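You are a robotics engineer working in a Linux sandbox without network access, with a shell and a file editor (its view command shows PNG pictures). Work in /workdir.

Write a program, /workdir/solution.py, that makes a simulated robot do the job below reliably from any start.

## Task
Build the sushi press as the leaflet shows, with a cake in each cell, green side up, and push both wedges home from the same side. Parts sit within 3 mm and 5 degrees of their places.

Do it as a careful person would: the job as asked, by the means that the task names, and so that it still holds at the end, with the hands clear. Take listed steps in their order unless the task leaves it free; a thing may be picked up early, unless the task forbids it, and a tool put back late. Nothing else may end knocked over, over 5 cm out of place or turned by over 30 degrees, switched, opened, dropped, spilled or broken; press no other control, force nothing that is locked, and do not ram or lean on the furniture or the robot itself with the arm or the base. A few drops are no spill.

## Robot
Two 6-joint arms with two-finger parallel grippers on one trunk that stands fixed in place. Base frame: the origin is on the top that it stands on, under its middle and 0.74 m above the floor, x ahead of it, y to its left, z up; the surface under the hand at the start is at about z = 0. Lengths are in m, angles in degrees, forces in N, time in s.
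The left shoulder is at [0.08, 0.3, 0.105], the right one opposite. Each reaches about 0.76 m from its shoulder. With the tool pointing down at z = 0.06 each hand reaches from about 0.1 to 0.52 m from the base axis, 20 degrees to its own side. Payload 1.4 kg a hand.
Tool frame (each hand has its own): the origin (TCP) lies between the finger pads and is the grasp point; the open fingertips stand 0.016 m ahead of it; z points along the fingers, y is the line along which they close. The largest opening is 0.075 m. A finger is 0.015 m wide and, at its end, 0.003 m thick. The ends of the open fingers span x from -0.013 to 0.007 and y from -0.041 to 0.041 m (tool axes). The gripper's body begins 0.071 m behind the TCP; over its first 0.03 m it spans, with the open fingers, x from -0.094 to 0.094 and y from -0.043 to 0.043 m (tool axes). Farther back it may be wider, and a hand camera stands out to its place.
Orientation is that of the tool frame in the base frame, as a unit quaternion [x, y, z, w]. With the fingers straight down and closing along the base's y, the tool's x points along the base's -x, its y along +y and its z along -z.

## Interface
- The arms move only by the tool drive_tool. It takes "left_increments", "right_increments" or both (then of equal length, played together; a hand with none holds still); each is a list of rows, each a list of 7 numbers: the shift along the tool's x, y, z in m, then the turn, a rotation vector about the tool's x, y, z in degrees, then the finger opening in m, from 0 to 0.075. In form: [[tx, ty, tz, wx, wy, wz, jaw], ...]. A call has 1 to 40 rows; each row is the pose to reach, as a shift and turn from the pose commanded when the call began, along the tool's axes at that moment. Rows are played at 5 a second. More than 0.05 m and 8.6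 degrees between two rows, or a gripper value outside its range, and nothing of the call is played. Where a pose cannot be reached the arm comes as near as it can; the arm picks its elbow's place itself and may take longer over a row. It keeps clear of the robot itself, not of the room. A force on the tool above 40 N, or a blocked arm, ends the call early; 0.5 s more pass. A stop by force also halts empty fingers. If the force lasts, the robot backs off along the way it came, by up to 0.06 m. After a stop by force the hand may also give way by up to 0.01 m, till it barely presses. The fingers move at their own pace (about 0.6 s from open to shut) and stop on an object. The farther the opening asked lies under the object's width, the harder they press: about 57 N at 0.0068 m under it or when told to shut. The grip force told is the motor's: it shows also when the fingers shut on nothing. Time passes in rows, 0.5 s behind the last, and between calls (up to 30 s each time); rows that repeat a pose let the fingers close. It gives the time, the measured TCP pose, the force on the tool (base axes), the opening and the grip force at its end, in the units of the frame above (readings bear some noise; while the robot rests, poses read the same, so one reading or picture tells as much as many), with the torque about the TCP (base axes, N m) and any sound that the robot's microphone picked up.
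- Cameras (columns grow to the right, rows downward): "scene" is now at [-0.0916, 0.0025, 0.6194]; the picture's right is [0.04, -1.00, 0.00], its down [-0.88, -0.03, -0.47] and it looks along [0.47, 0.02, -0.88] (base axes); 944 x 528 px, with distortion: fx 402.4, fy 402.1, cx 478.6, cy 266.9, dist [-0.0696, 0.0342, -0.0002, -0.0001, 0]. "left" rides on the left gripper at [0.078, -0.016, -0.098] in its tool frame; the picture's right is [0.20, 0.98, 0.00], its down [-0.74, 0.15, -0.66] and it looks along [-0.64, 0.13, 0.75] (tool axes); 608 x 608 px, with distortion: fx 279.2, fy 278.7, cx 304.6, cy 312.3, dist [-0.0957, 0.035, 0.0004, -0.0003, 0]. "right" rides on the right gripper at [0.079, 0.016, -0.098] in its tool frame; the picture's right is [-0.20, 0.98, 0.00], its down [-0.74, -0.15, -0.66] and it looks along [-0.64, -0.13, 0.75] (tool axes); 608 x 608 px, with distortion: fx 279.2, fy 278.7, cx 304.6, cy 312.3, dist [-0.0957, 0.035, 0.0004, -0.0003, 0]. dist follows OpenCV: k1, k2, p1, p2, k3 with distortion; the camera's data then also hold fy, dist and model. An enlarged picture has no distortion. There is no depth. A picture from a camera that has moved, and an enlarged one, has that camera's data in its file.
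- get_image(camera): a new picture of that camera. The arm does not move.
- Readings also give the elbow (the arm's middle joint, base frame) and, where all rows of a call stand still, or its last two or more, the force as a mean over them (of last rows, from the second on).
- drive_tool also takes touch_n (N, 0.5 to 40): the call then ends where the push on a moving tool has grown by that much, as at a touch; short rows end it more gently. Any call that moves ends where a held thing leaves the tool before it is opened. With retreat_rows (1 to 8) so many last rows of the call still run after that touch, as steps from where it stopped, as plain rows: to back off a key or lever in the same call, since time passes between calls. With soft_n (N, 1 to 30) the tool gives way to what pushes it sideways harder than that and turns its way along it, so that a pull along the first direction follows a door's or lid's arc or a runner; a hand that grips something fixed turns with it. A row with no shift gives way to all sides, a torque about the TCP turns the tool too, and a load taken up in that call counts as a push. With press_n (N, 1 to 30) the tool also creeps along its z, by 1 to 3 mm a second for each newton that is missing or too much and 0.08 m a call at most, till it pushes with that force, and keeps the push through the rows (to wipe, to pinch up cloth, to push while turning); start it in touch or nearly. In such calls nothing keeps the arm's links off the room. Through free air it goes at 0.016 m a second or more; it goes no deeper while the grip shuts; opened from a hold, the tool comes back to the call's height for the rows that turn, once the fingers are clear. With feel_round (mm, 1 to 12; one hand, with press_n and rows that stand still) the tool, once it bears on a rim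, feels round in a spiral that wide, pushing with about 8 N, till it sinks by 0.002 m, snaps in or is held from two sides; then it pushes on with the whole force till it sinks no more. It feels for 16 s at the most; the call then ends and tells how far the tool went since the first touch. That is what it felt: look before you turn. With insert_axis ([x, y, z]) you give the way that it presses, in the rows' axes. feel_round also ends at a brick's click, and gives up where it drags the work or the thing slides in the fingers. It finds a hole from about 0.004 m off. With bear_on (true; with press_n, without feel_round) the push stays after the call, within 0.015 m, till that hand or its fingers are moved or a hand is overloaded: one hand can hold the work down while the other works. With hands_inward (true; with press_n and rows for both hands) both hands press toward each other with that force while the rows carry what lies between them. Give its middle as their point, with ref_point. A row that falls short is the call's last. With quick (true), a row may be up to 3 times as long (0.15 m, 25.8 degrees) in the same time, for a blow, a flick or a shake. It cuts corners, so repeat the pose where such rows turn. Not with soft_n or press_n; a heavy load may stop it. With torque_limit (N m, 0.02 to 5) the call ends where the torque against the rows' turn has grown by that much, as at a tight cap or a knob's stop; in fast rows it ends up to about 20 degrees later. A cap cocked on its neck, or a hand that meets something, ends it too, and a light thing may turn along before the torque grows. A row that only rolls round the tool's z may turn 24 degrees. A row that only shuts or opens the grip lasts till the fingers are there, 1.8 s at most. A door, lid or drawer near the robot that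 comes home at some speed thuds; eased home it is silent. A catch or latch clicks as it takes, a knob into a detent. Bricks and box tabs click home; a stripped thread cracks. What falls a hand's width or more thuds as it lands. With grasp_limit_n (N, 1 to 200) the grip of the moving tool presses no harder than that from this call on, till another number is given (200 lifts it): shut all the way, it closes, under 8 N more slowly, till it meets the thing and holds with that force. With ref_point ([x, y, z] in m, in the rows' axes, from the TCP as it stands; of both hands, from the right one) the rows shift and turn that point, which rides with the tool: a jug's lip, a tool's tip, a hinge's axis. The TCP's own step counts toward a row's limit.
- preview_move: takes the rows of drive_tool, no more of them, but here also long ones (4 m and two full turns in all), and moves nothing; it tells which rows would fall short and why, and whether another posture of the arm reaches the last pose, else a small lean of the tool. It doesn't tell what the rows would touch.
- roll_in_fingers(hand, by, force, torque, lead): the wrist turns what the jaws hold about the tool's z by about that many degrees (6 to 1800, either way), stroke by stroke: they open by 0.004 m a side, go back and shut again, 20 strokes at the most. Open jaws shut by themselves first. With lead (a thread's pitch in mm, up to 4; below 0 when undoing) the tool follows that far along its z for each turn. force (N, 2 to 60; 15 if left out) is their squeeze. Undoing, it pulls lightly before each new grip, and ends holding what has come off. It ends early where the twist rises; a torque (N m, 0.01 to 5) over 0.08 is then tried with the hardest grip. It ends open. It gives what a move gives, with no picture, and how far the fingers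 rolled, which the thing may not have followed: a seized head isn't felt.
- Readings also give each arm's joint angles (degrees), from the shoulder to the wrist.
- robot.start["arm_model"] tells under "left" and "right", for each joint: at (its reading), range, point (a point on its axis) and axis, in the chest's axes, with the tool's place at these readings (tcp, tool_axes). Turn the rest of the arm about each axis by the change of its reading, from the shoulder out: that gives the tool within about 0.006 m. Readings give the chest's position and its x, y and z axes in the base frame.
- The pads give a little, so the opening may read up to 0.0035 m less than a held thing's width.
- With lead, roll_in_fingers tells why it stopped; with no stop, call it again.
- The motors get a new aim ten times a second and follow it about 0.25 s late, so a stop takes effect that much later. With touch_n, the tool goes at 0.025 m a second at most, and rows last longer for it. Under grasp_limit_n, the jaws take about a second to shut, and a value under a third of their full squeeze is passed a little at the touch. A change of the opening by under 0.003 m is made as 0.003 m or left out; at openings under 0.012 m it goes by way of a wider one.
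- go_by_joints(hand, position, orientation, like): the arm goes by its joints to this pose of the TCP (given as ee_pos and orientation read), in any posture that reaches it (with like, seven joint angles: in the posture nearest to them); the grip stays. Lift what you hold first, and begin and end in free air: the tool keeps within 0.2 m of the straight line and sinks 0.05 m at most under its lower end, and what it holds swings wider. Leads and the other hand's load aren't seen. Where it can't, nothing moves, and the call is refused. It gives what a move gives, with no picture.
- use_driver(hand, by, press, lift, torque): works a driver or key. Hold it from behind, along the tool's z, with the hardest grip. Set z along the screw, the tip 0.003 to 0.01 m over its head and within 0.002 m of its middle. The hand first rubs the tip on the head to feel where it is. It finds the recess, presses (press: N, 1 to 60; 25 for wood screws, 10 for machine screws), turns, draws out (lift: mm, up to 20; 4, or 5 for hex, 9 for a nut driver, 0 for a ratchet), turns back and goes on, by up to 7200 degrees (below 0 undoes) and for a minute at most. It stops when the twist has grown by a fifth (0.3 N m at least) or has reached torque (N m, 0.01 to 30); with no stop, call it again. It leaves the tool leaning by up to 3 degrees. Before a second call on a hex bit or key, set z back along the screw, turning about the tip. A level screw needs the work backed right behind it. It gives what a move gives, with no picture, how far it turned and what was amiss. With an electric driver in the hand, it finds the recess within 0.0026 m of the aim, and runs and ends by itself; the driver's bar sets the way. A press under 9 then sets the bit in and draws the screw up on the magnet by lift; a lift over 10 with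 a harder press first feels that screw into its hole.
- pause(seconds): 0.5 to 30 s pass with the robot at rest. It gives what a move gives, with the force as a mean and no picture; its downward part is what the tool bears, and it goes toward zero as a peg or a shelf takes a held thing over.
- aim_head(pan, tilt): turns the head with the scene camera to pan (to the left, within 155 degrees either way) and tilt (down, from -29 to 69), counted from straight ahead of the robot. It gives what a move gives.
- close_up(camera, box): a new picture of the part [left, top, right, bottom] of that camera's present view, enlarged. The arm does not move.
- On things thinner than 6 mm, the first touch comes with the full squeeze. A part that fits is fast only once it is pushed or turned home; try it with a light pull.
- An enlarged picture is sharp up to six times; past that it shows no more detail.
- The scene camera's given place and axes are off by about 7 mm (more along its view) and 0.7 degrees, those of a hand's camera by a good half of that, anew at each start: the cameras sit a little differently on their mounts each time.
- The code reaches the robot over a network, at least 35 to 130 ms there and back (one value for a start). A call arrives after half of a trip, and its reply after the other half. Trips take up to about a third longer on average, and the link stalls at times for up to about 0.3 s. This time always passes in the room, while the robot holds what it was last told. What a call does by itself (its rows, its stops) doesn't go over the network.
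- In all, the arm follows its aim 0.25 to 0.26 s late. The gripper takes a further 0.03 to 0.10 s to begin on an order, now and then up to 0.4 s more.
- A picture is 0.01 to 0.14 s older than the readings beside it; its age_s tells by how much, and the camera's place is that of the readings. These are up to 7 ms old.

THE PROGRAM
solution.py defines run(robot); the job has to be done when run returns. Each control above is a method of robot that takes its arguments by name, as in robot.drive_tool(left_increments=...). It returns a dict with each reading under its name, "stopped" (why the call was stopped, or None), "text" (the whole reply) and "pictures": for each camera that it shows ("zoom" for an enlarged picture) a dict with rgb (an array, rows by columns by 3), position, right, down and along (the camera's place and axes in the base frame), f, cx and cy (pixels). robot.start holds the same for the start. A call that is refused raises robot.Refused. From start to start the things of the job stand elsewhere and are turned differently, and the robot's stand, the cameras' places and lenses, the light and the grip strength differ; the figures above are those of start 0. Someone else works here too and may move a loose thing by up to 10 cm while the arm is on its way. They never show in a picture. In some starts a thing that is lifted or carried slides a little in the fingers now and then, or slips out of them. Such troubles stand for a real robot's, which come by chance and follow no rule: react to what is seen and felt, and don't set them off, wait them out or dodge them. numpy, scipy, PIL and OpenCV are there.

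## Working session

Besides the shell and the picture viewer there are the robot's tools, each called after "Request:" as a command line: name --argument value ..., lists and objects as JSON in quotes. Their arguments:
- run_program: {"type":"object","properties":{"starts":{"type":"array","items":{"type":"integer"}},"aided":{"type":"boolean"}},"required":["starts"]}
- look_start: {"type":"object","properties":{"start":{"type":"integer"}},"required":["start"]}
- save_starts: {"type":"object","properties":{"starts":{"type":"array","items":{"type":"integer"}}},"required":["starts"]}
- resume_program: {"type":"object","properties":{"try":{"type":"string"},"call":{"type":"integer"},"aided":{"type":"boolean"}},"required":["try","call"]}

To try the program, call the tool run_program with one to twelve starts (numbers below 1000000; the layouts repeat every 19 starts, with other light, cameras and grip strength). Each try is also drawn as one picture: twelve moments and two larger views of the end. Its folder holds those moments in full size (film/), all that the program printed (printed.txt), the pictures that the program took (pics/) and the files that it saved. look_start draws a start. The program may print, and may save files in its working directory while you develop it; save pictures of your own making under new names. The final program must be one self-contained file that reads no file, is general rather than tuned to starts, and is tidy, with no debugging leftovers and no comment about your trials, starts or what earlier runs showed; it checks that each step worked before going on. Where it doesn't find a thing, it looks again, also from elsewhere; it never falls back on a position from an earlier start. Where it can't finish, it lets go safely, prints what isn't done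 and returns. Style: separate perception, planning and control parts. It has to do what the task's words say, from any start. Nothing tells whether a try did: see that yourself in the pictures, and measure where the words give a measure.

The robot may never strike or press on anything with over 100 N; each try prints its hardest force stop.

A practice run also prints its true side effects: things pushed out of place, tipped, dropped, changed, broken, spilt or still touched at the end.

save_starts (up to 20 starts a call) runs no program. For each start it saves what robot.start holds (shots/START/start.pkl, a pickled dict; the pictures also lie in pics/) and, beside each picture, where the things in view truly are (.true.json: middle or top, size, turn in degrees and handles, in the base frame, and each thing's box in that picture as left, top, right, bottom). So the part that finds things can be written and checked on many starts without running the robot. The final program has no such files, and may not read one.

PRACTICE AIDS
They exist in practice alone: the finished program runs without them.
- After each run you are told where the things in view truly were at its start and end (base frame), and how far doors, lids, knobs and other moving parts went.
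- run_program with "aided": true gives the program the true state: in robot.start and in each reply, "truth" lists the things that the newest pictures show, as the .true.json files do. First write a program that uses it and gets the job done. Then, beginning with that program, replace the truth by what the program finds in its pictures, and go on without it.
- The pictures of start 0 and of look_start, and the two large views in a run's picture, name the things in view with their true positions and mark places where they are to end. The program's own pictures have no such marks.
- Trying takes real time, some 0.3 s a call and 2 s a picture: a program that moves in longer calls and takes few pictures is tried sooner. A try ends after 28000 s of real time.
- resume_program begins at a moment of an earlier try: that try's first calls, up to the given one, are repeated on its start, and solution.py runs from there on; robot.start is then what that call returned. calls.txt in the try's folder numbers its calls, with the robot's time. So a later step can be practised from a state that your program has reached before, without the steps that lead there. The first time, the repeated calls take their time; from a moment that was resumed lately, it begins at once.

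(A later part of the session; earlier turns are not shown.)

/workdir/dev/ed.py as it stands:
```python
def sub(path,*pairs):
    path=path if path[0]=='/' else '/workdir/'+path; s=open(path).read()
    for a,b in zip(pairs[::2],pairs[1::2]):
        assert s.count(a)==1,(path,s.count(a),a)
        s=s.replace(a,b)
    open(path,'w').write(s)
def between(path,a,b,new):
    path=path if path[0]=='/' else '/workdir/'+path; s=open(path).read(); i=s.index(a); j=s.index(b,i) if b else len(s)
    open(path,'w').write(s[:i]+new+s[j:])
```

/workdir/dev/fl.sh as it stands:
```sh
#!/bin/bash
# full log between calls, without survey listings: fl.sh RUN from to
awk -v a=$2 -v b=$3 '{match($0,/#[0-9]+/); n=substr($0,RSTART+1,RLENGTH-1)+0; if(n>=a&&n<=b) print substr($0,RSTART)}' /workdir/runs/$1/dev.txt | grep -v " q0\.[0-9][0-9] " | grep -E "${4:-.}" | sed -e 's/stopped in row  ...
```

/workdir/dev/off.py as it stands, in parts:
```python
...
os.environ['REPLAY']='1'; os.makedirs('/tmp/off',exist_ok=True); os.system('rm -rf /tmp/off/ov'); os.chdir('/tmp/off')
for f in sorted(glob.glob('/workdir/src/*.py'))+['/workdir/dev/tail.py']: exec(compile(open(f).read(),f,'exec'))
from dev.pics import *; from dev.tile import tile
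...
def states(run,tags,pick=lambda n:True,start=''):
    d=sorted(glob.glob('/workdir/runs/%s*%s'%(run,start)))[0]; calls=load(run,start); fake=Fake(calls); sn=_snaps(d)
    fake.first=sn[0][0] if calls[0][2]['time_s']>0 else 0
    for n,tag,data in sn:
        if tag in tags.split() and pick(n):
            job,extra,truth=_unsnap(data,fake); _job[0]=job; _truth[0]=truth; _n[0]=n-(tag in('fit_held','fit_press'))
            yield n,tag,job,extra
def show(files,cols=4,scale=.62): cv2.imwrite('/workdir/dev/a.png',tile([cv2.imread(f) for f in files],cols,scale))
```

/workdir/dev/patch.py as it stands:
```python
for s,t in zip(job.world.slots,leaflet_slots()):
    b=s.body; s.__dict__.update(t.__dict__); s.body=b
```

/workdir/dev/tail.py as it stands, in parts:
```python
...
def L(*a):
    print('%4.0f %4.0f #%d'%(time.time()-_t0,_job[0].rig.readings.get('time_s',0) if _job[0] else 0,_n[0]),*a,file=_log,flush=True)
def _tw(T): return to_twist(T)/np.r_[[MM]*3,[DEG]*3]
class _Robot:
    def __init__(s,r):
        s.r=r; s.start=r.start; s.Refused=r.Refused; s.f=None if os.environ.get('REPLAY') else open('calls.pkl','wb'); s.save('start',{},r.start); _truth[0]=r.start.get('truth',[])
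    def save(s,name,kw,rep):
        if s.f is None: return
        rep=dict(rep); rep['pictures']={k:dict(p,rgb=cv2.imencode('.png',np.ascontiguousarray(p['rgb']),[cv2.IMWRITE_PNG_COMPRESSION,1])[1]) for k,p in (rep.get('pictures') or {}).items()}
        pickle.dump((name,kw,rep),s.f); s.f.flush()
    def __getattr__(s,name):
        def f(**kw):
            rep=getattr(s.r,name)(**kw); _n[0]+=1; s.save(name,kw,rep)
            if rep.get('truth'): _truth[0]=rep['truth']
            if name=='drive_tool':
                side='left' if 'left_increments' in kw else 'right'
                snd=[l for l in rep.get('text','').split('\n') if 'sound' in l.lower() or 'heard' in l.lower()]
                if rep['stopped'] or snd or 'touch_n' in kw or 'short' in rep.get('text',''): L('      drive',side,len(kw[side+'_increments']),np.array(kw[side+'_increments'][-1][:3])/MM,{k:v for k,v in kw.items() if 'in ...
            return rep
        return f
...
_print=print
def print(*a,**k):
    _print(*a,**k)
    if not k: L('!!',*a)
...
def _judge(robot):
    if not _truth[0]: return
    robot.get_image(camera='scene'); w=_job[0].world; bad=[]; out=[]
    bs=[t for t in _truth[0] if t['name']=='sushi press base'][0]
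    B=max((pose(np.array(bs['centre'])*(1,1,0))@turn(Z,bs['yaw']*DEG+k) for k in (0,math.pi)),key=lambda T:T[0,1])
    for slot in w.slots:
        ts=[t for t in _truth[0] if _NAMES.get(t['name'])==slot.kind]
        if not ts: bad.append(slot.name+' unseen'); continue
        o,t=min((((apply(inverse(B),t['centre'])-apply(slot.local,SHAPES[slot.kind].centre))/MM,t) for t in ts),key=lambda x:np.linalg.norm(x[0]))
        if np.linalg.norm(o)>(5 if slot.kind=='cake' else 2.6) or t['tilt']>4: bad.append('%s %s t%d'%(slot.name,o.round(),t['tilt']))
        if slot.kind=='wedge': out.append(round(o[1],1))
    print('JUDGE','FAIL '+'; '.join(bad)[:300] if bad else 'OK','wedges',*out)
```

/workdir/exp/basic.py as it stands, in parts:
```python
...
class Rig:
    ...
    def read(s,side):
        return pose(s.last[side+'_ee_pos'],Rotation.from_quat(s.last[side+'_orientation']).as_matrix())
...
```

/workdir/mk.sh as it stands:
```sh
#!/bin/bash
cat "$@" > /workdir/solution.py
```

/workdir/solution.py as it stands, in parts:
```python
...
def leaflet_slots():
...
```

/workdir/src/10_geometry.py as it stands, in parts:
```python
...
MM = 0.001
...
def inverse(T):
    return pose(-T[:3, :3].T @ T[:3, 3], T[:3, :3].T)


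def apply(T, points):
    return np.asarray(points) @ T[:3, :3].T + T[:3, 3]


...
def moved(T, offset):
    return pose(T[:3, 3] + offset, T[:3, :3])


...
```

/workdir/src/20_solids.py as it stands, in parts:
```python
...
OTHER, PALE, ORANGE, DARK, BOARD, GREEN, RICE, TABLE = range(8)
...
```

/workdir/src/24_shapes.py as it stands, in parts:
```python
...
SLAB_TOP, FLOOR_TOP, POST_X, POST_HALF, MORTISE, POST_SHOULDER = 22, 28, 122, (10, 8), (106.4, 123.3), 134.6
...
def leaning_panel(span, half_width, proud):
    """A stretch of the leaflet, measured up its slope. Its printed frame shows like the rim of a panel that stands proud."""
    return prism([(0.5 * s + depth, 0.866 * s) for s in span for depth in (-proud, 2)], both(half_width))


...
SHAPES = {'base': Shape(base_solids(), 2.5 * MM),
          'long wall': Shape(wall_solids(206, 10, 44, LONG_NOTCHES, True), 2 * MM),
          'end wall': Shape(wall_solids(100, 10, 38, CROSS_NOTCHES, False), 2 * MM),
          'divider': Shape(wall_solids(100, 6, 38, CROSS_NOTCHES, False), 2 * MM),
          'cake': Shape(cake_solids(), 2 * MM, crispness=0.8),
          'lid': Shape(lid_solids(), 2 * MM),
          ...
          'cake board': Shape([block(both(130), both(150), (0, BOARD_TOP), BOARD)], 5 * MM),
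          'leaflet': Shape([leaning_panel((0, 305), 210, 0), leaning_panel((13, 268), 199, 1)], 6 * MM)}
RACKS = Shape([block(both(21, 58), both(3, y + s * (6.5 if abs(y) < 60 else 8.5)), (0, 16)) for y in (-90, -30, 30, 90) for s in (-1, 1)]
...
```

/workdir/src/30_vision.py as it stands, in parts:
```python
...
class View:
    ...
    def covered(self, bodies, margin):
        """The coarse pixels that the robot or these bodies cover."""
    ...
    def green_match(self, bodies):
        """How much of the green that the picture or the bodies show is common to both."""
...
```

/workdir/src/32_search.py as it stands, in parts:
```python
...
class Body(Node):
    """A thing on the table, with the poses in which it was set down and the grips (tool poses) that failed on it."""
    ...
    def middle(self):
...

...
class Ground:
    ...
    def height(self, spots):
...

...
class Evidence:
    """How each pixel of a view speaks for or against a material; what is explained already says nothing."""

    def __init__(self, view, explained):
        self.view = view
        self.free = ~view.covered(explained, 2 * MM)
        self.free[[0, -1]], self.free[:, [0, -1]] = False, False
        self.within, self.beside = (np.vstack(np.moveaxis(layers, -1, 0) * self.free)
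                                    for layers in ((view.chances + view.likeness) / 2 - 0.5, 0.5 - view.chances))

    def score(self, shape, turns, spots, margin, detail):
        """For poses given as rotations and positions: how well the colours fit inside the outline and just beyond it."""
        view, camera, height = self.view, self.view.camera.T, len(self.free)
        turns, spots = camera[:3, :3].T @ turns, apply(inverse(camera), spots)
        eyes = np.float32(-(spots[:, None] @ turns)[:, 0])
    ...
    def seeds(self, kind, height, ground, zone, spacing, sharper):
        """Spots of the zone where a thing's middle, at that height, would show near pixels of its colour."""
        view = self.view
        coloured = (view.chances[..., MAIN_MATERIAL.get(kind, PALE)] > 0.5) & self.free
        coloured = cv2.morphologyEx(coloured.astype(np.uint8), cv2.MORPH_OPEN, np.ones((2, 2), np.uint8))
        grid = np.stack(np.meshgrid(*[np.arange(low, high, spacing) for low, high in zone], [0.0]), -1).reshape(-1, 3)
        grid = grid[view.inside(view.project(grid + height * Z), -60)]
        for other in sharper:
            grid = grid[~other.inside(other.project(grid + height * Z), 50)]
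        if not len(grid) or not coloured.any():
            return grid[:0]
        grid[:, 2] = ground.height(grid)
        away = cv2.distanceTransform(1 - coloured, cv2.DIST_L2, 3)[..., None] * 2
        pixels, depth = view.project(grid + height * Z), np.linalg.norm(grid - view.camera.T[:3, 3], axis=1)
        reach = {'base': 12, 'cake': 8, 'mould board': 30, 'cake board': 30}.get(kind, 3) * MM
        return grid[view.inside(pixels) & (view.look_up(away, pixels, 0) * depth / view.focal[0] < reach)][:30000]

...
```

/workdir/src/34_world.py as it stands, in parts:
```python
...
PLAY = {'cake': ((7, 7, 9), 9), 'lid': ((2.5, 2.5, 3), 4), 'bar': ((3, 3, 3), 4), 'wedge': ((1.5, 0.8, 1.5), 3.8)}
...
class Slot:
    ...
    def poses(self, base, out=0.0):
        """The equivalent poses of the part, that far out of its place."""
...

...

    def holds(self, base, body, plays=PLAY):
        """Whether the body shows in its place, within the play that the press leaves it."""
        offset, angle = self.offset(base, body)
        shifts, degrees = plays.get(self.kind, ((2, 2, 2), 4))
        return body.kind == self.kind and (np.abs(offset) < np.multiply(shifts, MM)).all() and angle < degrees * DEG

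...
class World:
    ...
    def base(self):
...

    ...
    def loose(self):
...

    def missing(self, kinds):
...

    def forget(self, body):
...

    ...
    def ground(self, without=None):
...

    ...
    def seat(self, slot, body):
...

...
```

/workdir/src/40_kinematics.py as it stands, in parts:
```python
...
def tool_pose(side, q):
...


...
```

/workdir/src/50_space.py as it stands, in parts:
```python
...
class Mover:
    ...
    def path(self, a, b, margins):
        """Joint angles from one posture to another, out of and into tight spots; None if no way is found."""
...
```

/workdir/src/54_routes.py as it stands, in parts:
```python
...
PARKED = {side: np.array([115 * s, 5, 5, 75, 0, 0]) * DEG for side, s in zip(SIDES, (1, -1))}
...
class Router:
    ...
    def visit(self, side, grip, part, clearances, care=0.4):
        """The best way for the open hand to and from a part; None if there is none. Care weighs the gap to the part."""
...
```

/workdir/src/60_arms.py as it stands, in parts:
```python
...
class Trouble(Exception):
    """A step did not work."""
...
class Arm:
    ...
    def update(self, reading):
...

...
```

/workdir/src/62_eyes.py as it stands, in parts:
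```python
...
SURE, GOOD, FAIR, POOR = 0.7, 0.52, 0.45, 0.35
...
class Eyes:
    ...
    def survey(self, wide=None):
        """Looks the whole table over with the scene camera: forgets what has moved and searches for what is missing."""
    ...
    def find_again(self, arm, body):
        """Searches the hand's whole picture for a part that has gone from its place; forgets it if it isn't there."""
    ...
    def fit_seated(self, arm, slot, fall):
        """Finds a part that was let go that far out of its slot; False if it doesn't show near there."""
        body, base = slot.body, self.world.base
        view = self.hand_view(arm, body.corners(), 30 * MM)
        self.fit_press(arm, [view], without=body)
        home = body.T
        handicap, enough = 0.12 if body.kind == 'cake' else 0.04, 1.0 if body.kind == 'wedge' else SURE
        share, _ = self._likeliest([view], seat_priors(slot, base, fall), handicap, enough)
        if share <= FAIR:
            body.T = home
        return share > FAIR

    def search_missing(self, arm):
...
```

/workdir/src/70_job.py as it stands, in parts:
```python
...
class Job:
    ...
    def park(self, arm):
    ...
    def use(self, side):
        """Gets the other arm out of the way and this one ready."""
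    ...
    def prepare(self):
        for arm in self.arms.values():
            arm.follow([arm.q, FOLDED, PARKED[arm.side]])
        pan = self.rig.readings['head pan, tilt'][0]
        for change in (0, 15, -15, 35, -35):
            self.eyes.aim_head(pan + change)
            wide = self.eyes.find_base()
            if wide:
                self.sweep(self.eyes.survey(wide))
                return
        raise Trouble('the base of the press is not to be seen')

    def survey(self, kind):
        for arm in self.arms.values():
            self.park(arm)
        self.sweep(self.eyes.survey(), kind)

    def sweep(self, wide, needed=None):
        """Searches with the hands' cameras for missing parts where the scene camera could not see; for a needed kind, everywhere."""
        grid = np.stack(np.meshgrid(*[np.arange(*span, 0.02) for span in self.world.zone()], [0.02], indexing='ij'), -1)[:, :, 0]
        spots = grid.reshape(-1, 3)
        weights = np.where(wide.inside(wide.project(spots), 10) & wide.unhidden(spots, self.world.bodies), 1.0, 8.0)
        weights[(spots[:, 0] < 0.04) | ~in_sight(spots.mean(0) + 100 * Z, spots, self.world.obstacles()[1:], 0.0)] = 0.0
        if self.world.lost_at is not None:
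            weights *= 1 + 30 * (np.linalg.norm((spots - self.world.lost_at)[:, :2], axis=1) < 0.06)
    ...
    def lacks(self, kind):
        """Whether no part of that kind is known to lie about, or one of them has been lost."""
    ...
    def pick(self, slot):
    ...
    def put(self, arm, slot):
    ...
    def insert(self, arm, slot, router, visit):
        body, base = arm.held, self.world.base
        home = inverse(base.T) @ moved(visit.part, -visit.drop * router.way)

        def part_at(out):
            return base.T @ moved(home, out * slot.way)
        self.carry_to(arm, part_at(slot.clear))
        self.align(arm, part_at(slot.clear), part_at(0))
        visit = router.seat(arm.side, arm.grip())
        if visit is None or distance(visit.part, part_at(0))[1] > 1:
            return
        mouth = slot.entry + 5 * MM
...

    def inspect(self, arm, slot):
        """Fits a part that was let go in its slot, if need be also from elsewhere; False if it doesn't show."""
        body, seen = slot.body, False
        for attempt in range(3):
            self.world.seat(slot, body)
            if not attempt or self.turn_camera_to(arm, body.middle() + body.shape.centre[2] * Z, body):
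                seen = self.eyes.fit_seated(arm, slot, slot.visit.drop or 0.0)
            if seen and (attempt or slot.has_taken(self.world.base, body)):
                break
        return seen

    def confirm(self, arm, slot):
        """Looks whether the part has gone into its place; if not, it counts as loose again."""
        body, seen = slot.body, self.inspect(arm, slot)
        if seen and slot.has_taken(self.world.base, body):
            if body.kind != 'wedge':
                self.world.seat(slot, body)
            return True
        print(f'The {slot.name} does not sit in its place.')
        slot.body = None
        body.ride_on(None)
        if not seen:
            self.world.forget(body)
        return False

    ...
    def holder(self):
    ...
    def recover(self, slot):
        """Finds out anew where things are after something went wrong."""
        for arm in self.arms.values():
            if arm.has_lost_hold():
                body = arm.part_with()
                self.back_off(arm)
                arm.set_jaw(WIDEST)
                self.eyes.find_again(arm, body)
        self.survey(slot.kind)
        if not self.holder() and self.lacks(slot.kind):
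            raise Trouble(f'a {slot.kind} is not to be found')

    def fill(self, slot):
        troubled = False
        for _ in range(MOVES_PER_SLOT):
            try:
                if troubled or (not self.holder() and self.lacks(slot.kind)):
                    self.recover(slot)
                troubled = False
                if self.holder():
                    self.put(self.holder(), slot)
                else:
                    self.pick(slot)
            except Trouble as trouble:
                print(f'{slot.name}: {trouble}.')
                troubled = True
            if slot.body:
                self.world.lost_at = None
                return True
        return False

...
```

```bash
cd /workdir && W=170 dev/fl.sh 029_start1 268 300 | head -50; cat src/60_arms.py
```

```text
#268 drive right 2 [1. -0.1 4.1] T5.0 F [0.6 3.4 -0.2] w 62.4 
#268 feel_to left 0.7 [0.3 -0.5 0.2] 0.3 deg
#270 shut 2.0 w 46.9 N 2.8
#273 shut 2.0 w 49.2 N 2.4
#276 shut 2.0 w 49.5 N 2.2
#279 shut 2.0 w 49.2 N 3.1
#282 shut 2.0 w 49.5 N 2.3
#284 held True 0.48/270 moved [0.5 0.4 0.1 -0.2 0. -0.6] w 49.5 err [-1. -2.8 0.4] yaw 142/142 tilt 0/0
#285 check True 0.59/344 [0. 0. 0. 0. 0. 0.]
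#285 PUT right w50 tilt 15 cam-low jaw 60 g0.0 c1.2 drop 0.028 at [323.5 64.3 86.9]
#287 drive right 29 [-85. 81.6 -6.6] {} F [-1. -0.4 0.1] w 25.1 stopped in row 26 (right hand): the held thing left the tool; the comm 
#288 !! left cake: the cake has slipped from the fingers.
#291 find again False [313.6 61.3 104. ] err [8.6 4.3 23. ] yaw -96/-103 tilt 1/0
#299 check True 0.66/6902 [0. 0. 0. 0. 0. 0.]
#299 survey: missing {'cake': 1} cam [0. -0.4 -1.3 -0.2 0.4 -0.2]

# ======================================================================================
# Control: the arms
# ======================================================================================
ROW_SHIFT, ROW_TURN, LEG_ROWS = 40 * MM, 8 * DEG, 18
LIGHT_TOUCH, FIRM_TOUCH, SURE_TOUCH = 5.0, 8.0, 12.0
SQUEEZE, GENTLE_SQUEEZE, SOFT_SQUEEZE = 40.0, 15.0, 2.0


class Trouble(Exception):
    """A step did not work."""


class Rig:
    """The robot and its latest readings."""

    def __init__(self, robot):
        self.robot, self.readings = robot, dict(robot.start)

    def call(self, control, **arguments):
        try:
            reply = getattr(self.robot, control)(**arguments)
        except self.robot.Refused as refusal:
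            raise Trouble(f'{control} was refused: {refusal}') from None
        self.readings.update(reply)
        return reply


def least_width(kind, width):
    """The least opening that the fingers read while they hold a part that wide."""
    return width - (13 * MM if kind == 'cake' else max(3.5 * MM, 0.12 * width))


def legs(side, path):
    """Cuts a path of joint angles at its corners into legs of tool poses, each of which sets off and ends gently."""
    qs = [path[0]]
    for a, b in zip(path, path[1:]):
        count = math.ceil(travel(a, b) / (10 * MM) - 1e-6)
        qs += [a + (b - a) * (i + 1) / count for i in range(count)]
    poses, steps = [tool_pose(side, q) for q in qs], np.diff(qs, axis=0)
    rows = np.cumsum([0] + [max(*np.divide(distance(A, B), (ROW_SHIFT, ROW_TURN)), np.abs(step).max() / ROW_TURN)
                            for A, B, step in zip(poses, poses[1:], steps)])
    corners = [i + 1 for i, (u, v) in enumerate(zip(steps, steps[1:])) if unit(u) @ unit(v) < math.cos(25 * DEG)]
    ends = rows[[0] + corners + [-1]]
    for begin, end in zip(ends, ends[1:]):
        cuts = np.linspace(begin, end, math.ceil((end - begin) / LEG_ROWS) + 1)
        for first, last in zip(cuts, cuts[1:]):
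            shares = np.linspace(0, 1, math.ceil(1.5 * (last - first)) + 3)[1:]
            stations = first + (last - first) * shares ** 2 * (3 - 2 * shares)
            yield [tool_pose(side, q) for q in np.transpose([np.interp(stations, rows, joint) for joint in np.transpose(qs)])]


class Arm:
    """One arm: where it reads that it is, where it truly is, what it holds, and its moves."""

    def __init__(self, rig, side):
        self.rig, self.side, self.jaw = rig, side, WIDEST
        self.calibration = Calibration(side, inverse(self._told_tool()) @ told_pose(rig.robot.start['pictures'][side]))
        self.camera, self.calibrated = Node(np.eye(4)), False
        self.held, self.held_width, self.held_at = None, 0.0, None
        self.update(self._told_tool())
        self.command, self.free_moves = self.reading, 0

    def _told_tool(self):
        readings = self.rig.readings
        return pose(readings[f'{self.side}_ee_pos'], Rotation.from_quat(readings[f'{self.side}_orientation']).as_matrix())

    def update(self, reading):
        self.reading, self.q = reading, joint_angles(self.side, reading)
        self.camera.T = self.calibration.tool(self.q) @ self.calibration.mount()

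    def tool(self):
        return self.camera.T @ inverse(self.calibration.mount())

    def width(self):
        return self.rig.readings[f'{self.side}_gripper_width']

    def grip(self):
        return Grip(self.held.kind, inverse(self.held.T) @ self.tool(), self.held_width)

    def nodes(self):
        return arm_nodes(self.calibration, self.q, self.width())

    def mover(self, space):
        load = self.held and (inverse(self.tool()) @ self.held.T, PART_CLOUDS[self.held.kind])
        return Mover(self.calibration, space, max(self.jaw, self.width()), load)

    def drive(self, poses, **options):
        """Plays tool poses as the arm would read them; gives the reason if it was stopped.

        Rows count from the pose last commanded, which is never told: the readings scatter round it, so it is averaged.
        """
        twists = [to_twist(inverse(self.command) @ T) for T in poses]
        rows = [[*map(float, v[:3]), *map(float, v[3:] / DEG), float(self.jaw)] for v in twists]
        stopped = self.rig.call('drive_tool', **{f'{self.side}_increments': rows}, **options)['stopped']
        self.update(self._told_tool())
        if stopped or distance(poses[-1], self.reading)[0] > 6 * MM:
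            self.command, self.free_moves = self.reading, 0
        elif np.abs(twists).max() > 1e-4:
            self.free_moves += 1
            self.command = blend(poses[-1], self.reading, max(0.12, 1 / (self.free_moves + 1)))
        if stopped and self.held and 'left the tool' in stopped:
            return self.drive([self.command]) or stopped
        if self.has_lost_hold():
            raise Trouble(f'the {self.held.kind} has slipped from the fingers')
        return stopped

    def follow(self, path):
        for leg in legs(self.side, path):
            stopped = self.drive(leg)
            if stopped:
                raise Trouble(f'the {self.side} arm was stopped: {stopped}')

    def slide(self, T, **options):
        """Moves the tool straight to a true pose; gives the reason if it was stopped."""
        q = self.calibration.joints(T)
        if joint_margin(q) < -1.5 * DEG:
            raise Trouble(f'a pose is beyond the reach of the {self.side} arm')
        goal = tool_pose(self.side, q)
        length, angle = distance(self.command, goal)
        return self.drive(line(self.command, goal, max(8 * MM, length / 38), max(3 * DEG, angle / 38)) + [goal], **options)

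    def feel_to(self, T, force):
        """Slides toward a pose till it is there or something is in the way; gives the distance left.

        The joints' friction can feel like a touch, so after each stop it goes on more firmly.
        """
        left = distance(self.tool(), T)[0]
        for _ in range(8):
            stopped, before = self.slide(T, touch_n=force), left
            left = distance(self.tool(), T)[0]
            if not stopped or left < 1 * MM or (before - left < 1 * MM and force >= SURE_TOUCH):
                break
            force = min(1.6 * force, 1.4 * SURE_TOUCH)
        return left

    def set_jaw(self, jaw, **options):
        self.jaw = jaw
        for _ in range(5):
            before = self.width()
            self.drive([self.command], **options)
            if abs(self.width() - jaw) < 1 * MM or abs(self.width() - before) < 0.4 * MM:
                break

    def shut_softly(self, width):
        """Grips a cake. The least squeeze, which leaves no dent, varies; a feeble grip is let go and taken anew."""
        opening = self.jaw
        for share in (0.92, 0.925, 0.93, 0.935, 0.94, 0.95, 0.96):
            self.set_jaw(0.0, grasp_limit_n=SOFT_SQUEEZE)
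            if self.width() < share * width:
                return
            self.set_jaw(opening)

    def take_hold(self, body, grip):
        """Notes that a body sits in the fingers. Their pads have centred it and turned it square to them."""
        pads, planned = inverse(body.T) @ self.tool() @ PAD, grip.square @ PAD
        closing = planned[:3, 1]
        squared = frame(pads[:3, 3] + closing * (closing @ (planned - pads)[:3, 3]),
                        pads[:3, 2] - closing * (closing @ pads[:3, 2]), closing)
        body.T = self.tool() @ PAD @ inverse(squared)
        body.ride_on(self.camera)
        self.held, self.held_width, self.held_at = body, grip.width, body.local

    def has_lost_hold(self):
        return self.held is not None and self.width() < least_width(self.held.kind, self.held_width)

    def part_with(self):
        """Notes that the held body no longer rides in the fingers; gives it."""
        body, self.held = self.held, None
        body.ride_on(None)
        body.shape = SHAPES[body.kind]
        return body

    def let_go(self, jaw):
        self.part_with()
        self.set_jaw(jaw)
```

```bash
cd /workdir && cat > /tmp/e.py <<'EOF'
import sys; sys.path.insert(0,'dev')
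from ed import *
sub('src/32_search.py',
'''    """How each pixel of a view speaks for or against a material; what is explained already says nothing."""

    def __init__(self, view, explained):
        self.view = view
        self.free = ~view.covered(explained, 2 * MM)
''','''    """How each pixel of a view speaks for or against a material. What is explained says nothing, but a cake may lie on the press."""

    def __init__(self, view, explained):
        self.view = view
        press = [body for body in explained if body.kind == 'base' or body.carrier in explained]
        cake_like = cv2.blur(view.chances[..., GREEN] + view.chances[..., RICE], (5, 5)) > 0.6
        strange = cake_like & view.covered(press, 2 * MM) & ~view.covered([body for body in explained if body.kind == 'cake'], 4 * MM)
        self.free = ~view.covered(explained, 2 * MM) | strange
''',
'''        grid[:, 2] = ground.height(grid)
        away''','''        grid[:, 2] = ground.height(grid)
        on_press = grid[:, 2] > (SLAB_TOP + 2) * MM
        if on_press.any():
            grid[on_press, 2] = np.max([ground.height(grid[on_press] + k * 8 * MM * X) for k in range(-3, 4)], axis=0)
        away''')
sub('src/62_eyes.py',
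'''        if share <= FAIR:
            body.T = home
        return share > FAIR
''','''        others = [other for other in self.world.bodies if other is not body]
        seen = share > FAIR and (body.kind != 'cake' or view.green_match(self.world.bodies) > view.green_match(others))
        if not seen:
            body.T = home
        return seen
''')
sub('src/70_job.py',
'''    def survey(self, kind):
        for arm in self.arms.values():
            self.park(arm)
        self.sweep(self.eyes.survey(), kind)

''','',
'''        body, base = arm.held, self.world.base
        home = inverse(base.T) @ moved(visit.part, -visit.drop * router.way)
''','''        body, base, slot.visit = arm.held, self.world.base, visit
        home = inverse(base.T) @ moved(visit.part, -visit.drop * router.way)
''',
'''        self.survey(slot.kind)
        if not self.holder() and self.lacks(slot.kind):
            raise Trouble(f'a {slot.kind} is not to be found')
''','''        for arm in self.arms.values():
            self.park(arm)
        wide = self.eyes.survey()
        if self.holder() or self.reclaim(slot):
            return
        self.sweep(wide, slot.kind)
        if self.lacks(slot.kind):
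            raise Trouble(f'a {slot.kind} is not to be found')

    def reclaim(self, slot):
        """Looks whether a part that was lost or doubted at its slot lies in it after all."""
        world = self.world
        there = [body for body in world.loose() if body.kind == slot.kind and slot.is_near(world.base, body.middle(), 15 * MM)]
        fallen = world.missing([slot.kind]) and world.lost_at is not None and slot.is_near(world.base, world.lost_at, 0.1)
        if not slot.visit or not (there or fallen):
            return False
        arm = self.use(slot.visit.side)
        if not there:
            there = [Body(slot.kind, slot.poses(world.base)[0])]
            world.bodies += there
        world.seat(slot, there[0])
        return self.confirm(arm, slot, from_here=False)
''',
'''    def inspect(self, arm, slot):
        """Fits a part that was let go in its slot, if need be also from elsewhere; False if it doesn't show."""
        body, seen = slot.body, False
        for attempt in range(3):
''','''    def inspect(self, arm, slot, from_here):
        """Fits a part that was let go in its slot, if need be also from elsewhere; False if it doesn't show."""
        body, seen = slot.body, False
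        for attempt in range(not from_here, 3):
''',
'''    def confirm(self, arm, slot):
        """Looks whether the part has gone into its place; if not, it counts as loose again."""
        body, seen = slot.body, self.inspect(arm, slot)
''','''    def confirm(self, arm, slot, from_here=True):
        """Looks whether the part has gone into its place; if not, it counts as loose again."""
        body, seen = slot.body, self.inspect(arm, slot, from_here)
''',
'''                if self.holder():
                    self.put(self.holder(), slot)
                else:
                    self.pick(slot)
''','''                if self.holder():
                    self.put(self.holder(), slot)
                elif not slot.body:
                    self.pick(slot)
''')
sub('src/34_world.py',
'''    def holds(self, base, body, plays=PLAY):''','''    def is_near(self, base, point, reach):
        return np.linalg.norm(apply(self.poses(base)[0], SHAPES[self.kind].centre) - point) < reach

    def holds(self, base, body, plays=PLAY):''')
sub('src/24_shapes.py','leaning_panel((13, 268), 199, 1)','leaning_panel((13, 272), 199, 1)')
EOF
python3 /tmp/e.py && cat > dev/op.py <<'EOF'
exec(open('/workdir/dev/off.py').read())
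for n,tag,job,extra in states('029','find_again',lambda n:n==290,'start1'):
    arm=job.arms[extra[0].side]; body=extra[1]
    t=time.time(); job.eyes.find_again(arm,body); _print(time.time()-t)
    if body in job.world.bodies: job.world.forget(body)
    calls=job.rig.robot.calls
    k=[i for i in range(292,300) if calls[i][0]=='close_up']; _print(k)
    for a in job.arms.values(): a.update(tool_pose(a.side,PARKED[a.side]))
    _n[0]=k[0]-1; t=time.time(); job.eyes.survey(); _print(time.time()-t)
show(sorted(glob.glob('/tmp/off/ov/*'))[:6],3,.6)
EOF
python3 dev/op.py 2>&1 | grep -v "board\|wall\|divider\|wedge\|lid\|bar"
```

```text
   4  619 #291     find again True [302.9  56.7  79.4] err [-2.1 -0.3 -1.6] yaw 77/-103 tilt 1/0
3.7833902835845947
[295, 296, 297, 298, 299]
   7  619 #299     check False 0.66/6902 [0. 0. 0. 0. 0. 0.]
  15  619 #299   survey: missing {} cam [ 0.  -0.4 -1.3 -0.2  0.4 -0.2]
  15  619 #299       base        q0.65 [323.3   7.9  70.2] tilt 0 err [-1.7 -2.1  0.2] yaw -90/-90 tilt 0/0
  15  619 #299       leaflet     q0.00 [584.4  -6.5 132.6] tilt 0 
  15  619 #299       cake        q0.85 [323.3   7.9  42.8] tilt 0 err [-0.7 -2.1 -0.2] yaw 90/-90 tilt 0/0
  15  619 #299       cake        q0.62 [  86.9 -148.6   14.8] tilt 0 err [-1.1 -3.6 -0.2] yaw 127/-53 tilt 0/0
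  15  619 #299       cake        q0.56 [302.7  54.2  82. ] tilt 4 err [-2.3 -2.8  1. ] yaw 77/-103 tilt 4/0
12.09289288520813
```

```bash
cd /workdir && ls runs/027_start5 | head -20; ls runs | tail -8; ls runs/027_start5/film | head -3
```

```text
calls.pkl
calls.txt
dev.txt
film
film.png
ov
pics
printed.txt
snaps.pkl
solution.py
029_start0
029_start1
029_start3
029_start4
030_start1
031_start1
032_start1
033_start1
00_0s.png
01_62s.png
02_93s.png
## Control facts (run 009): stiffness ~2.3 N/mm; settle +-0.5 mm; touch_n=4 stops at contact; rows relative to *reading* (stateless). Park q=(+-115,5,5,75,0,0), head (-3,58) sees nearly all.
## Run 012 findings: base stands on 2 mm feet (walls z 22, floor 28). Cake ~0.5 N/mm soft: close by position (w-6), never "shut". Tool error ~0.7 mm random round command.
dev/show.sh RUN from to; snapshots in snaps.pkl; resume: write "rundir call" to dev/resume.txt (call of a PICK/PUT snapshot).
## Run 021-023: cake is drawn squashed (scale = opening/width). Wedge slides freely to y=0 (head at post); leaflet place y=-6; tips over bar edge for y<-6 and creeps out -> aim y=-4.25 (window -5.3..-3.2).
```

```bash
cd /workdir && cat > /tmp/e.py <<'EOF'
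import sys; sys.path.insert(0,'dev')
from ed import *
sub('dev/tail.py',
'''            if rep.get('truth'): _truth[0]=rep['truth']
''','''            if rep.get('truth'): _truth[0]=rep['truth']; _watch(rep['truth'])
''',
'''class _Robot:''','''_still={}
def _watch(truth):
    for t in truth:
        if t['name'] in _NAMES and 'board' not in t['name'] and 'base' not in t['name']: continue
        if sum(u['name']==t['name'] for u in truth)>1: continue
        c=np.array(t.get('centre',t.get('top',[0,0,0])),float); s=_still.setdefault(t['name'],[c,c])
        if np.linalg.norm(c-s[1])>3*MM: L('!! TRUE MOVE',t['name'],(c-s[1])/MM); s[1]=c
class _Robot:''',
'''        if not ts: bad.append(slot.name+' unseen'); continue
''','''        if slot.kind=='cake': ts=[t for t in ts if np.linalg.norm(apply(inverse(B),t['centre'])-apply(slot.local,SHAPES['cake'].centre))<25*MM]
        if not ts and slot.kind=='cake' and slot.body: continue
        if not ts: bad.append(slot.name+' unseen'); continue
''',
'''(5 if slot.kind=='cake' else 2.6)''','''(7 if slot.kind=='cake' else 2.6)''',
'''    print('JUDGE','FAIL '+'; '.join(bad)[:300] if bad else 'OK','wedges',*out)''',
'''    print('JUDGE','FAIL '+'; '.join(bad)[:300] if bad else 'OK','wedges',*out,{k:((v[1]-v[0])/MM).round().tolist() for k,v in _still.items() if np.linalg.norm(v[1]-v[0])>3*MM} or '')''')
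EOF
python3 /tmp/e.py && cat > dev/patch0.py <<'EOF'
for s,t in zip(job.world.slots,leaflet_slots()):
    b,v=s.body,s.visit; s.__dict__.update(t.__dict__); s.body=b; s.visit=v
EOF
cp dev/patch0.py dev/patch.py; ./mk.sh src/*.py dev/tail.py && python3 -c "import ast;ast.parse(open('solution.py').read())"
```

```text
(no output)
```

Request:
run_program --starts '[1,2,3,4]' --aided true

```text
start 1: the program ran to its end; ended at 837 s after 406 calls; force stops 0; side effects: none; picture: runs/034_start1/film.png
truly, at the start (base frame, m): sushi press base middle [0.325, 0.01, 0.07], turned -90.0 degrees; long mould wall middle [0.22, 0.307, 0.03], turned -92.0 degrees; thick end wall middle [0.415, 0.505, 0.019], turned -35.0 degrees; thin divider middle [0.38, 0.331, 0.027], turned -2.0 degrees; long mould wall middle [0.278, 0.305, 0.03], turned -92.0 degrees; thick end wall middle [0.479, 0.363, 0.024], turned 174.0 degrees; thin divider middle [0.377, 0.271, 0.027], turned -2.0 degrees; knotweed sushi cake middle [0.215, 0.049, 0.015], turned 142.0 degrees; knotweed sushi cake middle [0.088, -0.145, 0.015], turned -53.0 degrees; knotweed sushi cake middle [0.239, -0.373, 0.023], turned -69.0 degrees; pressing lid middle [0.317, -0.224, 0.027], turned 51.0 degrees; cross bar middle [0.206, -0.491, 0.007], turned -162.0 degrees; wedge middle [0.463, -0.3, 0.018], turned -38.0 degrees; wedge middle [0.431, -0.103, 0.01], turned 165.0 degrees; sushi mould board middle [0.32, 0.303, 0.008], turned -92.0 degrees; sushi cake board middle [0.315, -0.292, 0.004], turned -90.0 degrees
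truly, at the end (base frame, m): sushi press base middle [0.325, 0.01, 0.07], turned -90.0 degrees; long mould wall middle [0.292, 0.011, 0.044], turned 90.0 degrees; thick end wall middle [0.325, 0.096, 0.047], turned 0.0 degrees; thin divider middle [0.325, 0.038, 0.047], turned 0.0 degrees; long mould wall middle [0.358, 0.011, 0.044], turned -90.0 degrees; thick end wall middle [0.325, -0.076, 0.047], turned 180.0 degrees; thin divider middle [0.324, -0.018, 0.047], turned 0.0 degrees; knotweed sushi cake middle [0.324, 0.065, 0.043], turned 90.0 degrees; knotweed sushi cake middle [-0.045, -0.536, 0.015], turned 62.0 degrees; knotweed sushi cake middle [0.322, 0.011, 0.043], turned -91.0 degrees; pressing lid middle [0.317, -0.224, 0.027], turned 51.0 degrees; cross bar middle [0.206, -0.491, 0.007], turned -162.0 degrees; wedge middle [0.463, -0.3, 0.018], turned -39.0 degrees; wedge middle [0.431, -0.103, 0.01], turned 165.0 degrees; blue tea bowl middle [-0.023, -0.72, 0.023], turned -90.0 degrees; blue tea bowl middle [0.073, -0.688, 0.023], turned -90.0 degrees
The right end wall stuck short of its place.
The right cake stuck short of its place.
right cake: no place for the cake as it is held.
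right cake: no place for the cake as it is held.
right cake: no place for the cake as it is held.
right cake: no place for the cake as it is held.
right cake: no place for the cake as it is held.
right cake: no place for the cake as it is held.
right cake: no place for the cake as it is held.
right cake: no place for the cake as it is held.
right cake: no place for the cake as it is held.
right cake: no place for the cake as it is held.
right cake: no place for the cake as it is held.
right cake: no place for the cake as it is held.
right cake: no place for the cake as it is held.
right cake: no place for the cake as it is held.
Not in place: right cake, lid, bar, left wedge, right wedge.
JUDGE FAIL right cake unseen; lid [234.  -8. -50.] t0; bar [ 501. -119.  -96.] t0; left wedge [ 235.  110. -110.] t0; right wedge [  -9.  110. -110.] t0 wedges 110.2 110.2 {'blue tea bowl': [96.0, 32.0, 0.0]}

start 2: the program ran to its end; ended at 1278 s after 659 calls; force stops 0; side effects: none; picture: runs/034_start2/film.png
truly, at the start (base frame, m): sushi press base middle [0.325, -0.09, 0.07], turned -90.0 degrees; long mould wall middle [0.215, 0.212, 0.03], turned -90.0 degrees; thick end wall middle [0.504, 0.234, 0.019], turned -97.0 degrees; thin divider middle [0.373, 0.242, 0.027], turned 0.0 degrees; long mould wall middle [0.273, 0.212, 0.03], turned -90.0 degrees; thick end wall middle [0.197, 0.008, 0.019], turned -36.0 degrees; thin divider middle [0.373, 0.182, 0.027], turned 0.0 degrees; knotweed sushi cake middle [0.289, -0.479, 0.023], turned 139.0 degrees; knotweed sushi cake middle [0.383, -0.279, 0.023], turned 102.0 degrees; knotweed sushi cake middle [0.207, -0.242, 0.022], turned 70.0 degrees; pressing lid middle [0.296, -0.338, 0.027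], turned -90.0 degrees; cross bar middle [0.182, -0.615, 0.007], turned -163.0 degrees; wedge middle [0.212, -0.128, 0.01], turned 8.0 degrees; wedge middle [0.365, -0.48, 0.018], turned 94.0 degrees; sushi cake board middle [0.319, -0.376, 0.004], turned -90.0 degrees; sushi mould board middle [0.315, 0.212, 0.008], turned -90.0 degrees
truly, at the end (base frame, m): sushi press base middle [0.364, -0.199, 0.075], turned -117.0 degrees; long mould wall middle [0.334, -0.185, 0.048], turned -117.0 degrees; thick end wall middle [0.403, -0.123, 0.049], turned 153.0 degrees; thin divider middle [0.35, -0.225, 0.053], turned -28.0 degrees; long mould wall middle [0.392, -0.215, 0.049], turned -118.0 degrees; thick end wall middle [0.323, -0.276, 0.055], turned 153.0 degrees; thin divider middle [0.376, -0.175, 0.051], turned -28.0 degrees; pressing lid middle [0.363, -0.198, 0.082], turned -117.0 degrees; cross bar middle [0.364, -0.197, 0.108], turned 62.0 degrees; wedge middle [0.303, -0.303, 0.129], turned -118.0 degrees; wedge middle [0.416, -0.086, 0.121], turned -116.0 degrees; blue tea bowl middle [0.073, -0.788, 0.023], turned -90.0 degrees; side-handled teapot middle [0.028, -0.903, 0.031], turned -90.0 degrees; sushi cake board middle [0.319, -0.376, 0.004], turned -90.0 degrees
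The far long wall stuck short of its place.
left divider: the fingers met something on their way to the divider.
The bar stuck short of its place.
The bar stuck short of its place.
bar: the press is not to be seen.
bar: the press is not to be seen.
bar: the press is not to be seen.
bar: the press is not to be seen.
bar: the press is not to be seen.
The bar stuck short of its place.
The bar stuck short of its place.
The press is built.
JUDGE FAIL far long wall [ 2. -1.  5.] t2; near long wall [ 1. -0.  4.] t2; right end wall [ 1. -2.  8.] t2; left divider [ 1. -0.  4.] t2; right divider [ 2. -1.  6.] t2; lid [-0. -1.  5.] t2; bar [-2. -1.  5.] t2; left wedge [-2. -1.  1.] t2; right wedge [-2. -3.  9.] t2 wedges -0.7 -2.9 {'sushi press base': [39.0, -109.0, 5.0]}

start 3: the program ran to its end; ended at 1353 s after 598 calls; force stops 0; side effects: none; picture: runs/034_start3/film.png
truly, at the start (base frame, m): sushi press base middle [0.375, 0.01, 0.07], turned -90.0 degrees; long mould wall middle [0.265, 0.312, 0.03], turned -90.0 degrees; thick end wall middle [0.554, 0.351, 0.019], turned 136.0 degrees; thin divider middle [0.423, 0.342, 0.027], turned 0.0 degrees; long mould wall middle [0.323, 0.312, 0.03], turned -90.0 degrees; thick end wall middle [0.209, 0.101, 0.019], turned 85.0 degrees; thin divider middle [0.423, 0.282, 0.027], turned 0.0 degrees; knotweed sushi cake middle [0.161, -0.188, 0.02], turned 12.0 degrees; knotweed sushi cake middle [0.47, -0.332, 0.023], turned 85.0 degrees; knotweed sushi cake middle [0.396, -0.361, 0.023], turned -4.0 degrees; pressing lid middle [0.321, -0.3, 0.027], turned -97.0 degrees; cross bar middle [0.293, -0.482, 0.007], turned 179.0 degrees; wedge middle [0.249, 0.018, 0.01], turned -72.0 degrees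; sushi mould board middle [0.365, 0.312, 0.008], turned -90.0 degrees; sushi cake board middle [0.33, -0.308, 0.004], turned -91.0 degrees; sushi press leaflet middle [0.624, 0.02, 0.133], turned -87.0 degrees
truly, at the end (base frame, m): sushi press base middle [0.375, 0.01, 0.07], turned -90.0 degrees; long mould wall middle [0.408, 0.01, 0.044], turned 90.0 degrees; thick end wall middle [0.375, 0.096, 0.047], turned 180.0 degrees; thin divider middle [0.374, -0.018, 0.047], turned 0.0 degrees; long mould wall middle [0.342, 0.01, 0.044], turned 90.0 degrees; thick end wall middle [0.374, -0.076, 0.047], turned 0.0 degrees; thin divider middle [0.374, 0.038, 0.047], turned -1.0 degrees; pressing lid middle [0.374, 0.009, 0.077], turned -90.0 degrees; cross bar middle [0.375, 0.01, 0.103], turned -90.0 degrees; wedge middle [0.371, -0.112, 0.12], turned -90.0 degrees; wedge middle [0.37, 0.132, 0.12], turned -90.0 degrees; blue tea bowl middle [0.027, -0.72, 0.023], turned -90.0 degrees; blue tea bowl middle [0.123, -0.688, 0.023], turned -90.0 degrees; side-handled teapot middle [0.078, -0.803, 0.031], turned -90.0 degrees; ringed tea tray middle [0.25, -0.795, 0.006], turned -90.0 degrees; copper tea caddy middle [0.123, -0.918, 0.034], turned -90.0 degrees
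right wedge: no wedge can be taken.
The press is built.
JUDGE OK wedges -0.8 0.2 {'blue tea bowl': [-96.0, -32.0, 0.0]}

start 4: the program ran to its end; ended at 1269 s after 580 calls; force stops 0; side effects: none; picture: runs/034_start4/film.png
truly, at the start (base frame, m): sushi press base middle [0.382, 0.0, 0.07], turned -92.0 degrees; long mould wall middle [0.274, 0.3, 0.03], turned -93.0 degrees; thick end wall middle [0.473, 0.186, 0.027], turned -157.0 degrees; thin divider middle [0.433, 0.321, 0.027], turned -3.0 degrees; long mould wall middle [0.332, 0.297, 0.03], turned -93.0 degrees; thick end wall middle [0.443, 0.49, 0.019], turned -34.0 degrees; thin divider middle [0.43, 0.261, 0.027], turned -3.0 degrees; knotweed sushi cake middle [0.25, -0.004, 0.015], turned -73.0 degrees; knotweed sushi cake middle [0.231, -0.471, 0.015], turned -109.0 degrees; knotweed sushi cake middle [0.495, -0.177, 0.023], turned 125.0 degrees; pressing lid middle [0.343, -0.254, 0.027], turned -90.0 degrees; cross bar middle [0.365, -0.4, 0.015], turned 0.0 degrees; wedge middle [0.165, -0.153, 0.01], turned 61.0 degrees; wedge middle [0.498, -0.262, 0.018], turned 64.0 degrees; sushi mould board middle [0.374, 0.295, 0.008], turned -93.0 degrees; sushi cake board middle [0.365, -0.292, 0.004], turned -90.0 degrees
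truly, at the end (base frame, m): sushi press base middle [0.382, 0.0, 0.07], turned -92.0 degrees; long mould wall middle [0.349, 0.001, 0.044], turned 88.0 degrees; thick end wall middle [0.379, -0.086, 0.047], turned -2.0 degrees; thin divider middle [0.381, -0.028, 0.047], turned -2.0 degrees; long mould wall middle [0.415, -0.002, 0.044], turned -92.0 degrees; thick end wall middle [0.385, 0.086, 0.047], turned -2.0 degrees; thin divider middle [0.384, 0.027, 0.047], turned -2.0 degrees; knotweed sushi cake middle [0.381, -0.056, 0.043], turned -92.0 degrees; knotweed sushi cake middle [0.38, 0.0, 0.043], turned -93.0 degrees; pressing lid middle [0.383, 0.0, 0.077], turned -92.0 degrees; cross bar middle [0.382, 0.0, 0.103], turned 88.0 degrees; wedge middle [0.373, -0.122, 0.12], turned -92.0 degrees; wedge middle [0.383, 0.122, 0.12], turned -92.0 degrees; blue tea bowl middle [0.027, -0.72, 0.023], turned -90.0 degrees; blue tea bowl middle [0.123, -0.688, 0.023], turned -90.0 degrees; side-handled teapot middle [0.078, -0.803, 0.031], turned -90.0 degrees
right cake: the fingers did not close on the cake as they should.
The press is built.
JUDGE OK wedges 1.0 -0.5
```

```bash
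cd /workdir && grep -n "!!\|PICK\|PUT" runs/034_start1/dev.txt | cut -c1-150 | sed -n 1,40p | tail -22; echo; grep "!!\|PICK\|PUT\|check moved" runs/034_start2/dev.txt | cut -c1-170 | tail -42
```

```text
233: 581  535 #260 PICK left cake right w50 tilt 15 cam-low jaw 68 g1.6 c0.0 drop None at [214.4  50.2  29.9] 
242: 601  562 #273 PUT right w50 tilt 15 cam-low jaw 60 g0.0 c1.5 drop 0.031 at [323.5  65.4  88. ]
265: 662  602 #292 PICK right cake right w50 tilt 15 cam-low jaw 68 g2.1 c0.6 drop None at [  87.6 -145.4   32.9] 
276: 691  635 #310 PUT right w50 tilt 15 cam-low jaw 60 g0.0 c0.8 drop 0.028 at [323.8 -48.6  88.6]
284: 713  653 #317 !! The right cake stuck short of its place.
286: 725  658 #319 PUT None
287: 725  658 #319 !! right cake: no place for the cake as it is held.
308: 765  678 #329 PUT None
309: 765  678 #329 !! right cake: no place for the cake as it is held.
330: 793  678 #335 PUT None
331: 793  678 #335 !! right cake: no place for the cake as it is held.
352: 817  678 #341 PUT None
353: 817  678 #341 !! right cake: no place for the cake as it is held.
374: 843  678 #347 PUT None
375: 843  678 #347 !! right cake: no place for the cake as it is held.
396: 864  678 #353 PUT None
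397: 864  678 #353 !! right cake: no place for the cake as it is held.
418: 883  678 #359 PUT None
419: 883  678 #359 !! right cake: no place for the cake as it is held.
440: 910  678 #365 PUT None
441: 910  678 #365 !! right cake: no place for the cake as it is held.
462: 935  678 #371 PUT None

 455  417 #190 PICK left divider left w6 tilt 15 cam-low jaw 24 g0.6 c0.0 drop None at [356.3 249.8  41.6] 
 468  451 #205 !! left divider: the fingers met something on their way to the divider.
 491  473 #218 PICK left divider left w6 tilt 15 cam-low jaw 24 g0.6 c0.0 drop None at [356.9 189.7  41.4] 
 507  502 #235 PUT left w6 tilt 15 cam-low jaw 16 g0.0 c0.2 drop 0.0 at [309.9 -54.9  62.5]
 536  530 #254 PICK right divider left w6 tilt 30 cam-low jaw 24 g0.6 c0.0 drop None at [370.6 250.5  42.2] 
 548  548 #267 PUT left w6 tilt 30 cam-low jaw 16 g0.0 c0.4 drop 0.0 at [ 323.8 -110.8   62. ]
 574  569 #279 PICK middle cake right w50 tilt 0  jaw 68 g1.6 c0.0 drop None at [ 290.3 -476.8   30. ] 
 601  606 #294 PUT right w50 tilt 1  jaw 60 g0.0 c0.8 drop 0.028 at [317.5 -81.6  86.9]
 645  636 #306 PICK left cake right w50 tilt 0  jaw 68 g2.1 c0.0 drop None at [ 382.8 -274.8   33. ] 
 657  657 #311 PICK left cake right w50 tilt 0  jaw 68 g1.6 c0.0 drop None at [ 381.2 -273.9   40.3] 
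 675  671 #322 PUT right w50 tilt 1  jaw 60 g0.0 c0.7 drop 0.028 at [316.6 -24.1  87.7]
 734  712 #337 PICK right cake right w50 tilt 0  jaw 68 g2.1 c0.4 drop None at [ 204.9 -235.    33.1] 
 743  730 #343 PICK right cake right w45 tilt 24 cam-low jaw 63 g1.4 c0.0 drop None at [ 204.3 -232.8   32.2] 
 764  753 #359 PUT right w45 tilt 15 cam-low jaw 51 g0.0 c2.5 drop 0.031 at [ 320.4 -137.8   86.8]
 814  784 #374 PICK lid right w16 tilt 0  jaw 42 g1.1 c0.0 drop None at [ 295.3 -331.9   45.4] 
 832  812 #387 PUT right w16 tilt 0  jaw 26 g0.0 c0.3 drop 0.0 at [317.5 -82.5 102.9]
 856  834 #399 PICK bar right w30 tilt 15 cam-low jaw 48 g0.9 c0.6 drop None at [ 162.2 -620.3   20.9] 
 865  854 #405 PICK bar right w30 tilt 15 cam-low jaw 48 g0.9 c0.4 drop None at [ 179.2 -611.8   21.2] 
 874  864 #415 PUT right w30 tilt 15 cam-low jaw 40 g0.0 c0.7 drop 0.0 at [317.8 -81.9 118.1]
 923  904 #433 !! The bar stuck short of its place.
 969  931 #450 !! The bar stuck short of its place.
 970  931 #451 !! TRUE MOVE sushi press base [-7. -1. 33.]
 975  933 #453 !! bar: the press is not to be seen.
 979  933 #454 !! TRUE MOVE sushi press base [ 1.  0. 11.]
 982  937 #455 !! TRUE MOVE sushi press base [  45. -108.  -39.]
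1003  947 #462 !! bar: the press is not to be seen.
1021  947 #468 !! bar: the press is not to be seen.
1039  947 #474 !! bar: the press is not to be seen.
1058  947 #480 !! bar: the press is not to be seen.
1074  947 #486     check moved True 0.65/7250 [110.4  40.2   0.1  -0.1  -0.5 -26.7]
1078  947 #487 PUT right w30 tilt 13 cam-low jaw 40 g0.0 c0.2 drop 0.0 at [ 360.3 -187.1  119.6]
1110 1015 #502 !! The bar stuck short of its place.
1131 1029 #512 !! The bar stuck short of its place.
1167 1051 #527 PICK left wedge right w14 tilt 14 cam-high jaw 32 g1.1 c0.5 drop None at [ 387.9 -474.1   27.6] 
1176 1064 #532 PICK left wedge right w14 tilt 4  jaw 32 g0.8 c0.1 drop None at [ 383.4 -474.2   29.6] 
1189 1078 #542 PUT right w14 tilt 0  jaw 30 g0.0 c0.0 drop None at [215.  -35.6  23.6]
1202 1099 #553 PICK left wedge right w14 tilt 15 cam-high jaw 32 g0.7 c0.1 drop None at [217.2 -37.   21.4] 
1215 1114 #566 PUT right w14 tilt 15 cam-high jaw 24 g0.0 c0.2 drop 0.0035 at [386.1 -69.3 130.4]
1246 1144 #580 PICK right wedge right w14 tilt 16 cam-low jaw 32 g0.7 c0.3 drop None at [ 208.6 -145.3   21.6] 
1262 1165 #593 PUT right w14 tilt 15 cam-low jaw 24 g0.0 c0.1 drop 0.0035 at [ 276.8 -285.1  134.3]
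1351 1278 #658 !! The press is built.
1352 1278 #659 !! JUDGE FAIL far long wall [ 2. -1.  5.] t2; near long wall [ 1. -0.  4.] t2; right end wall [ 1. -2.  8.] t2; left divider [ 1. -0.  4.] t2; right divide
```

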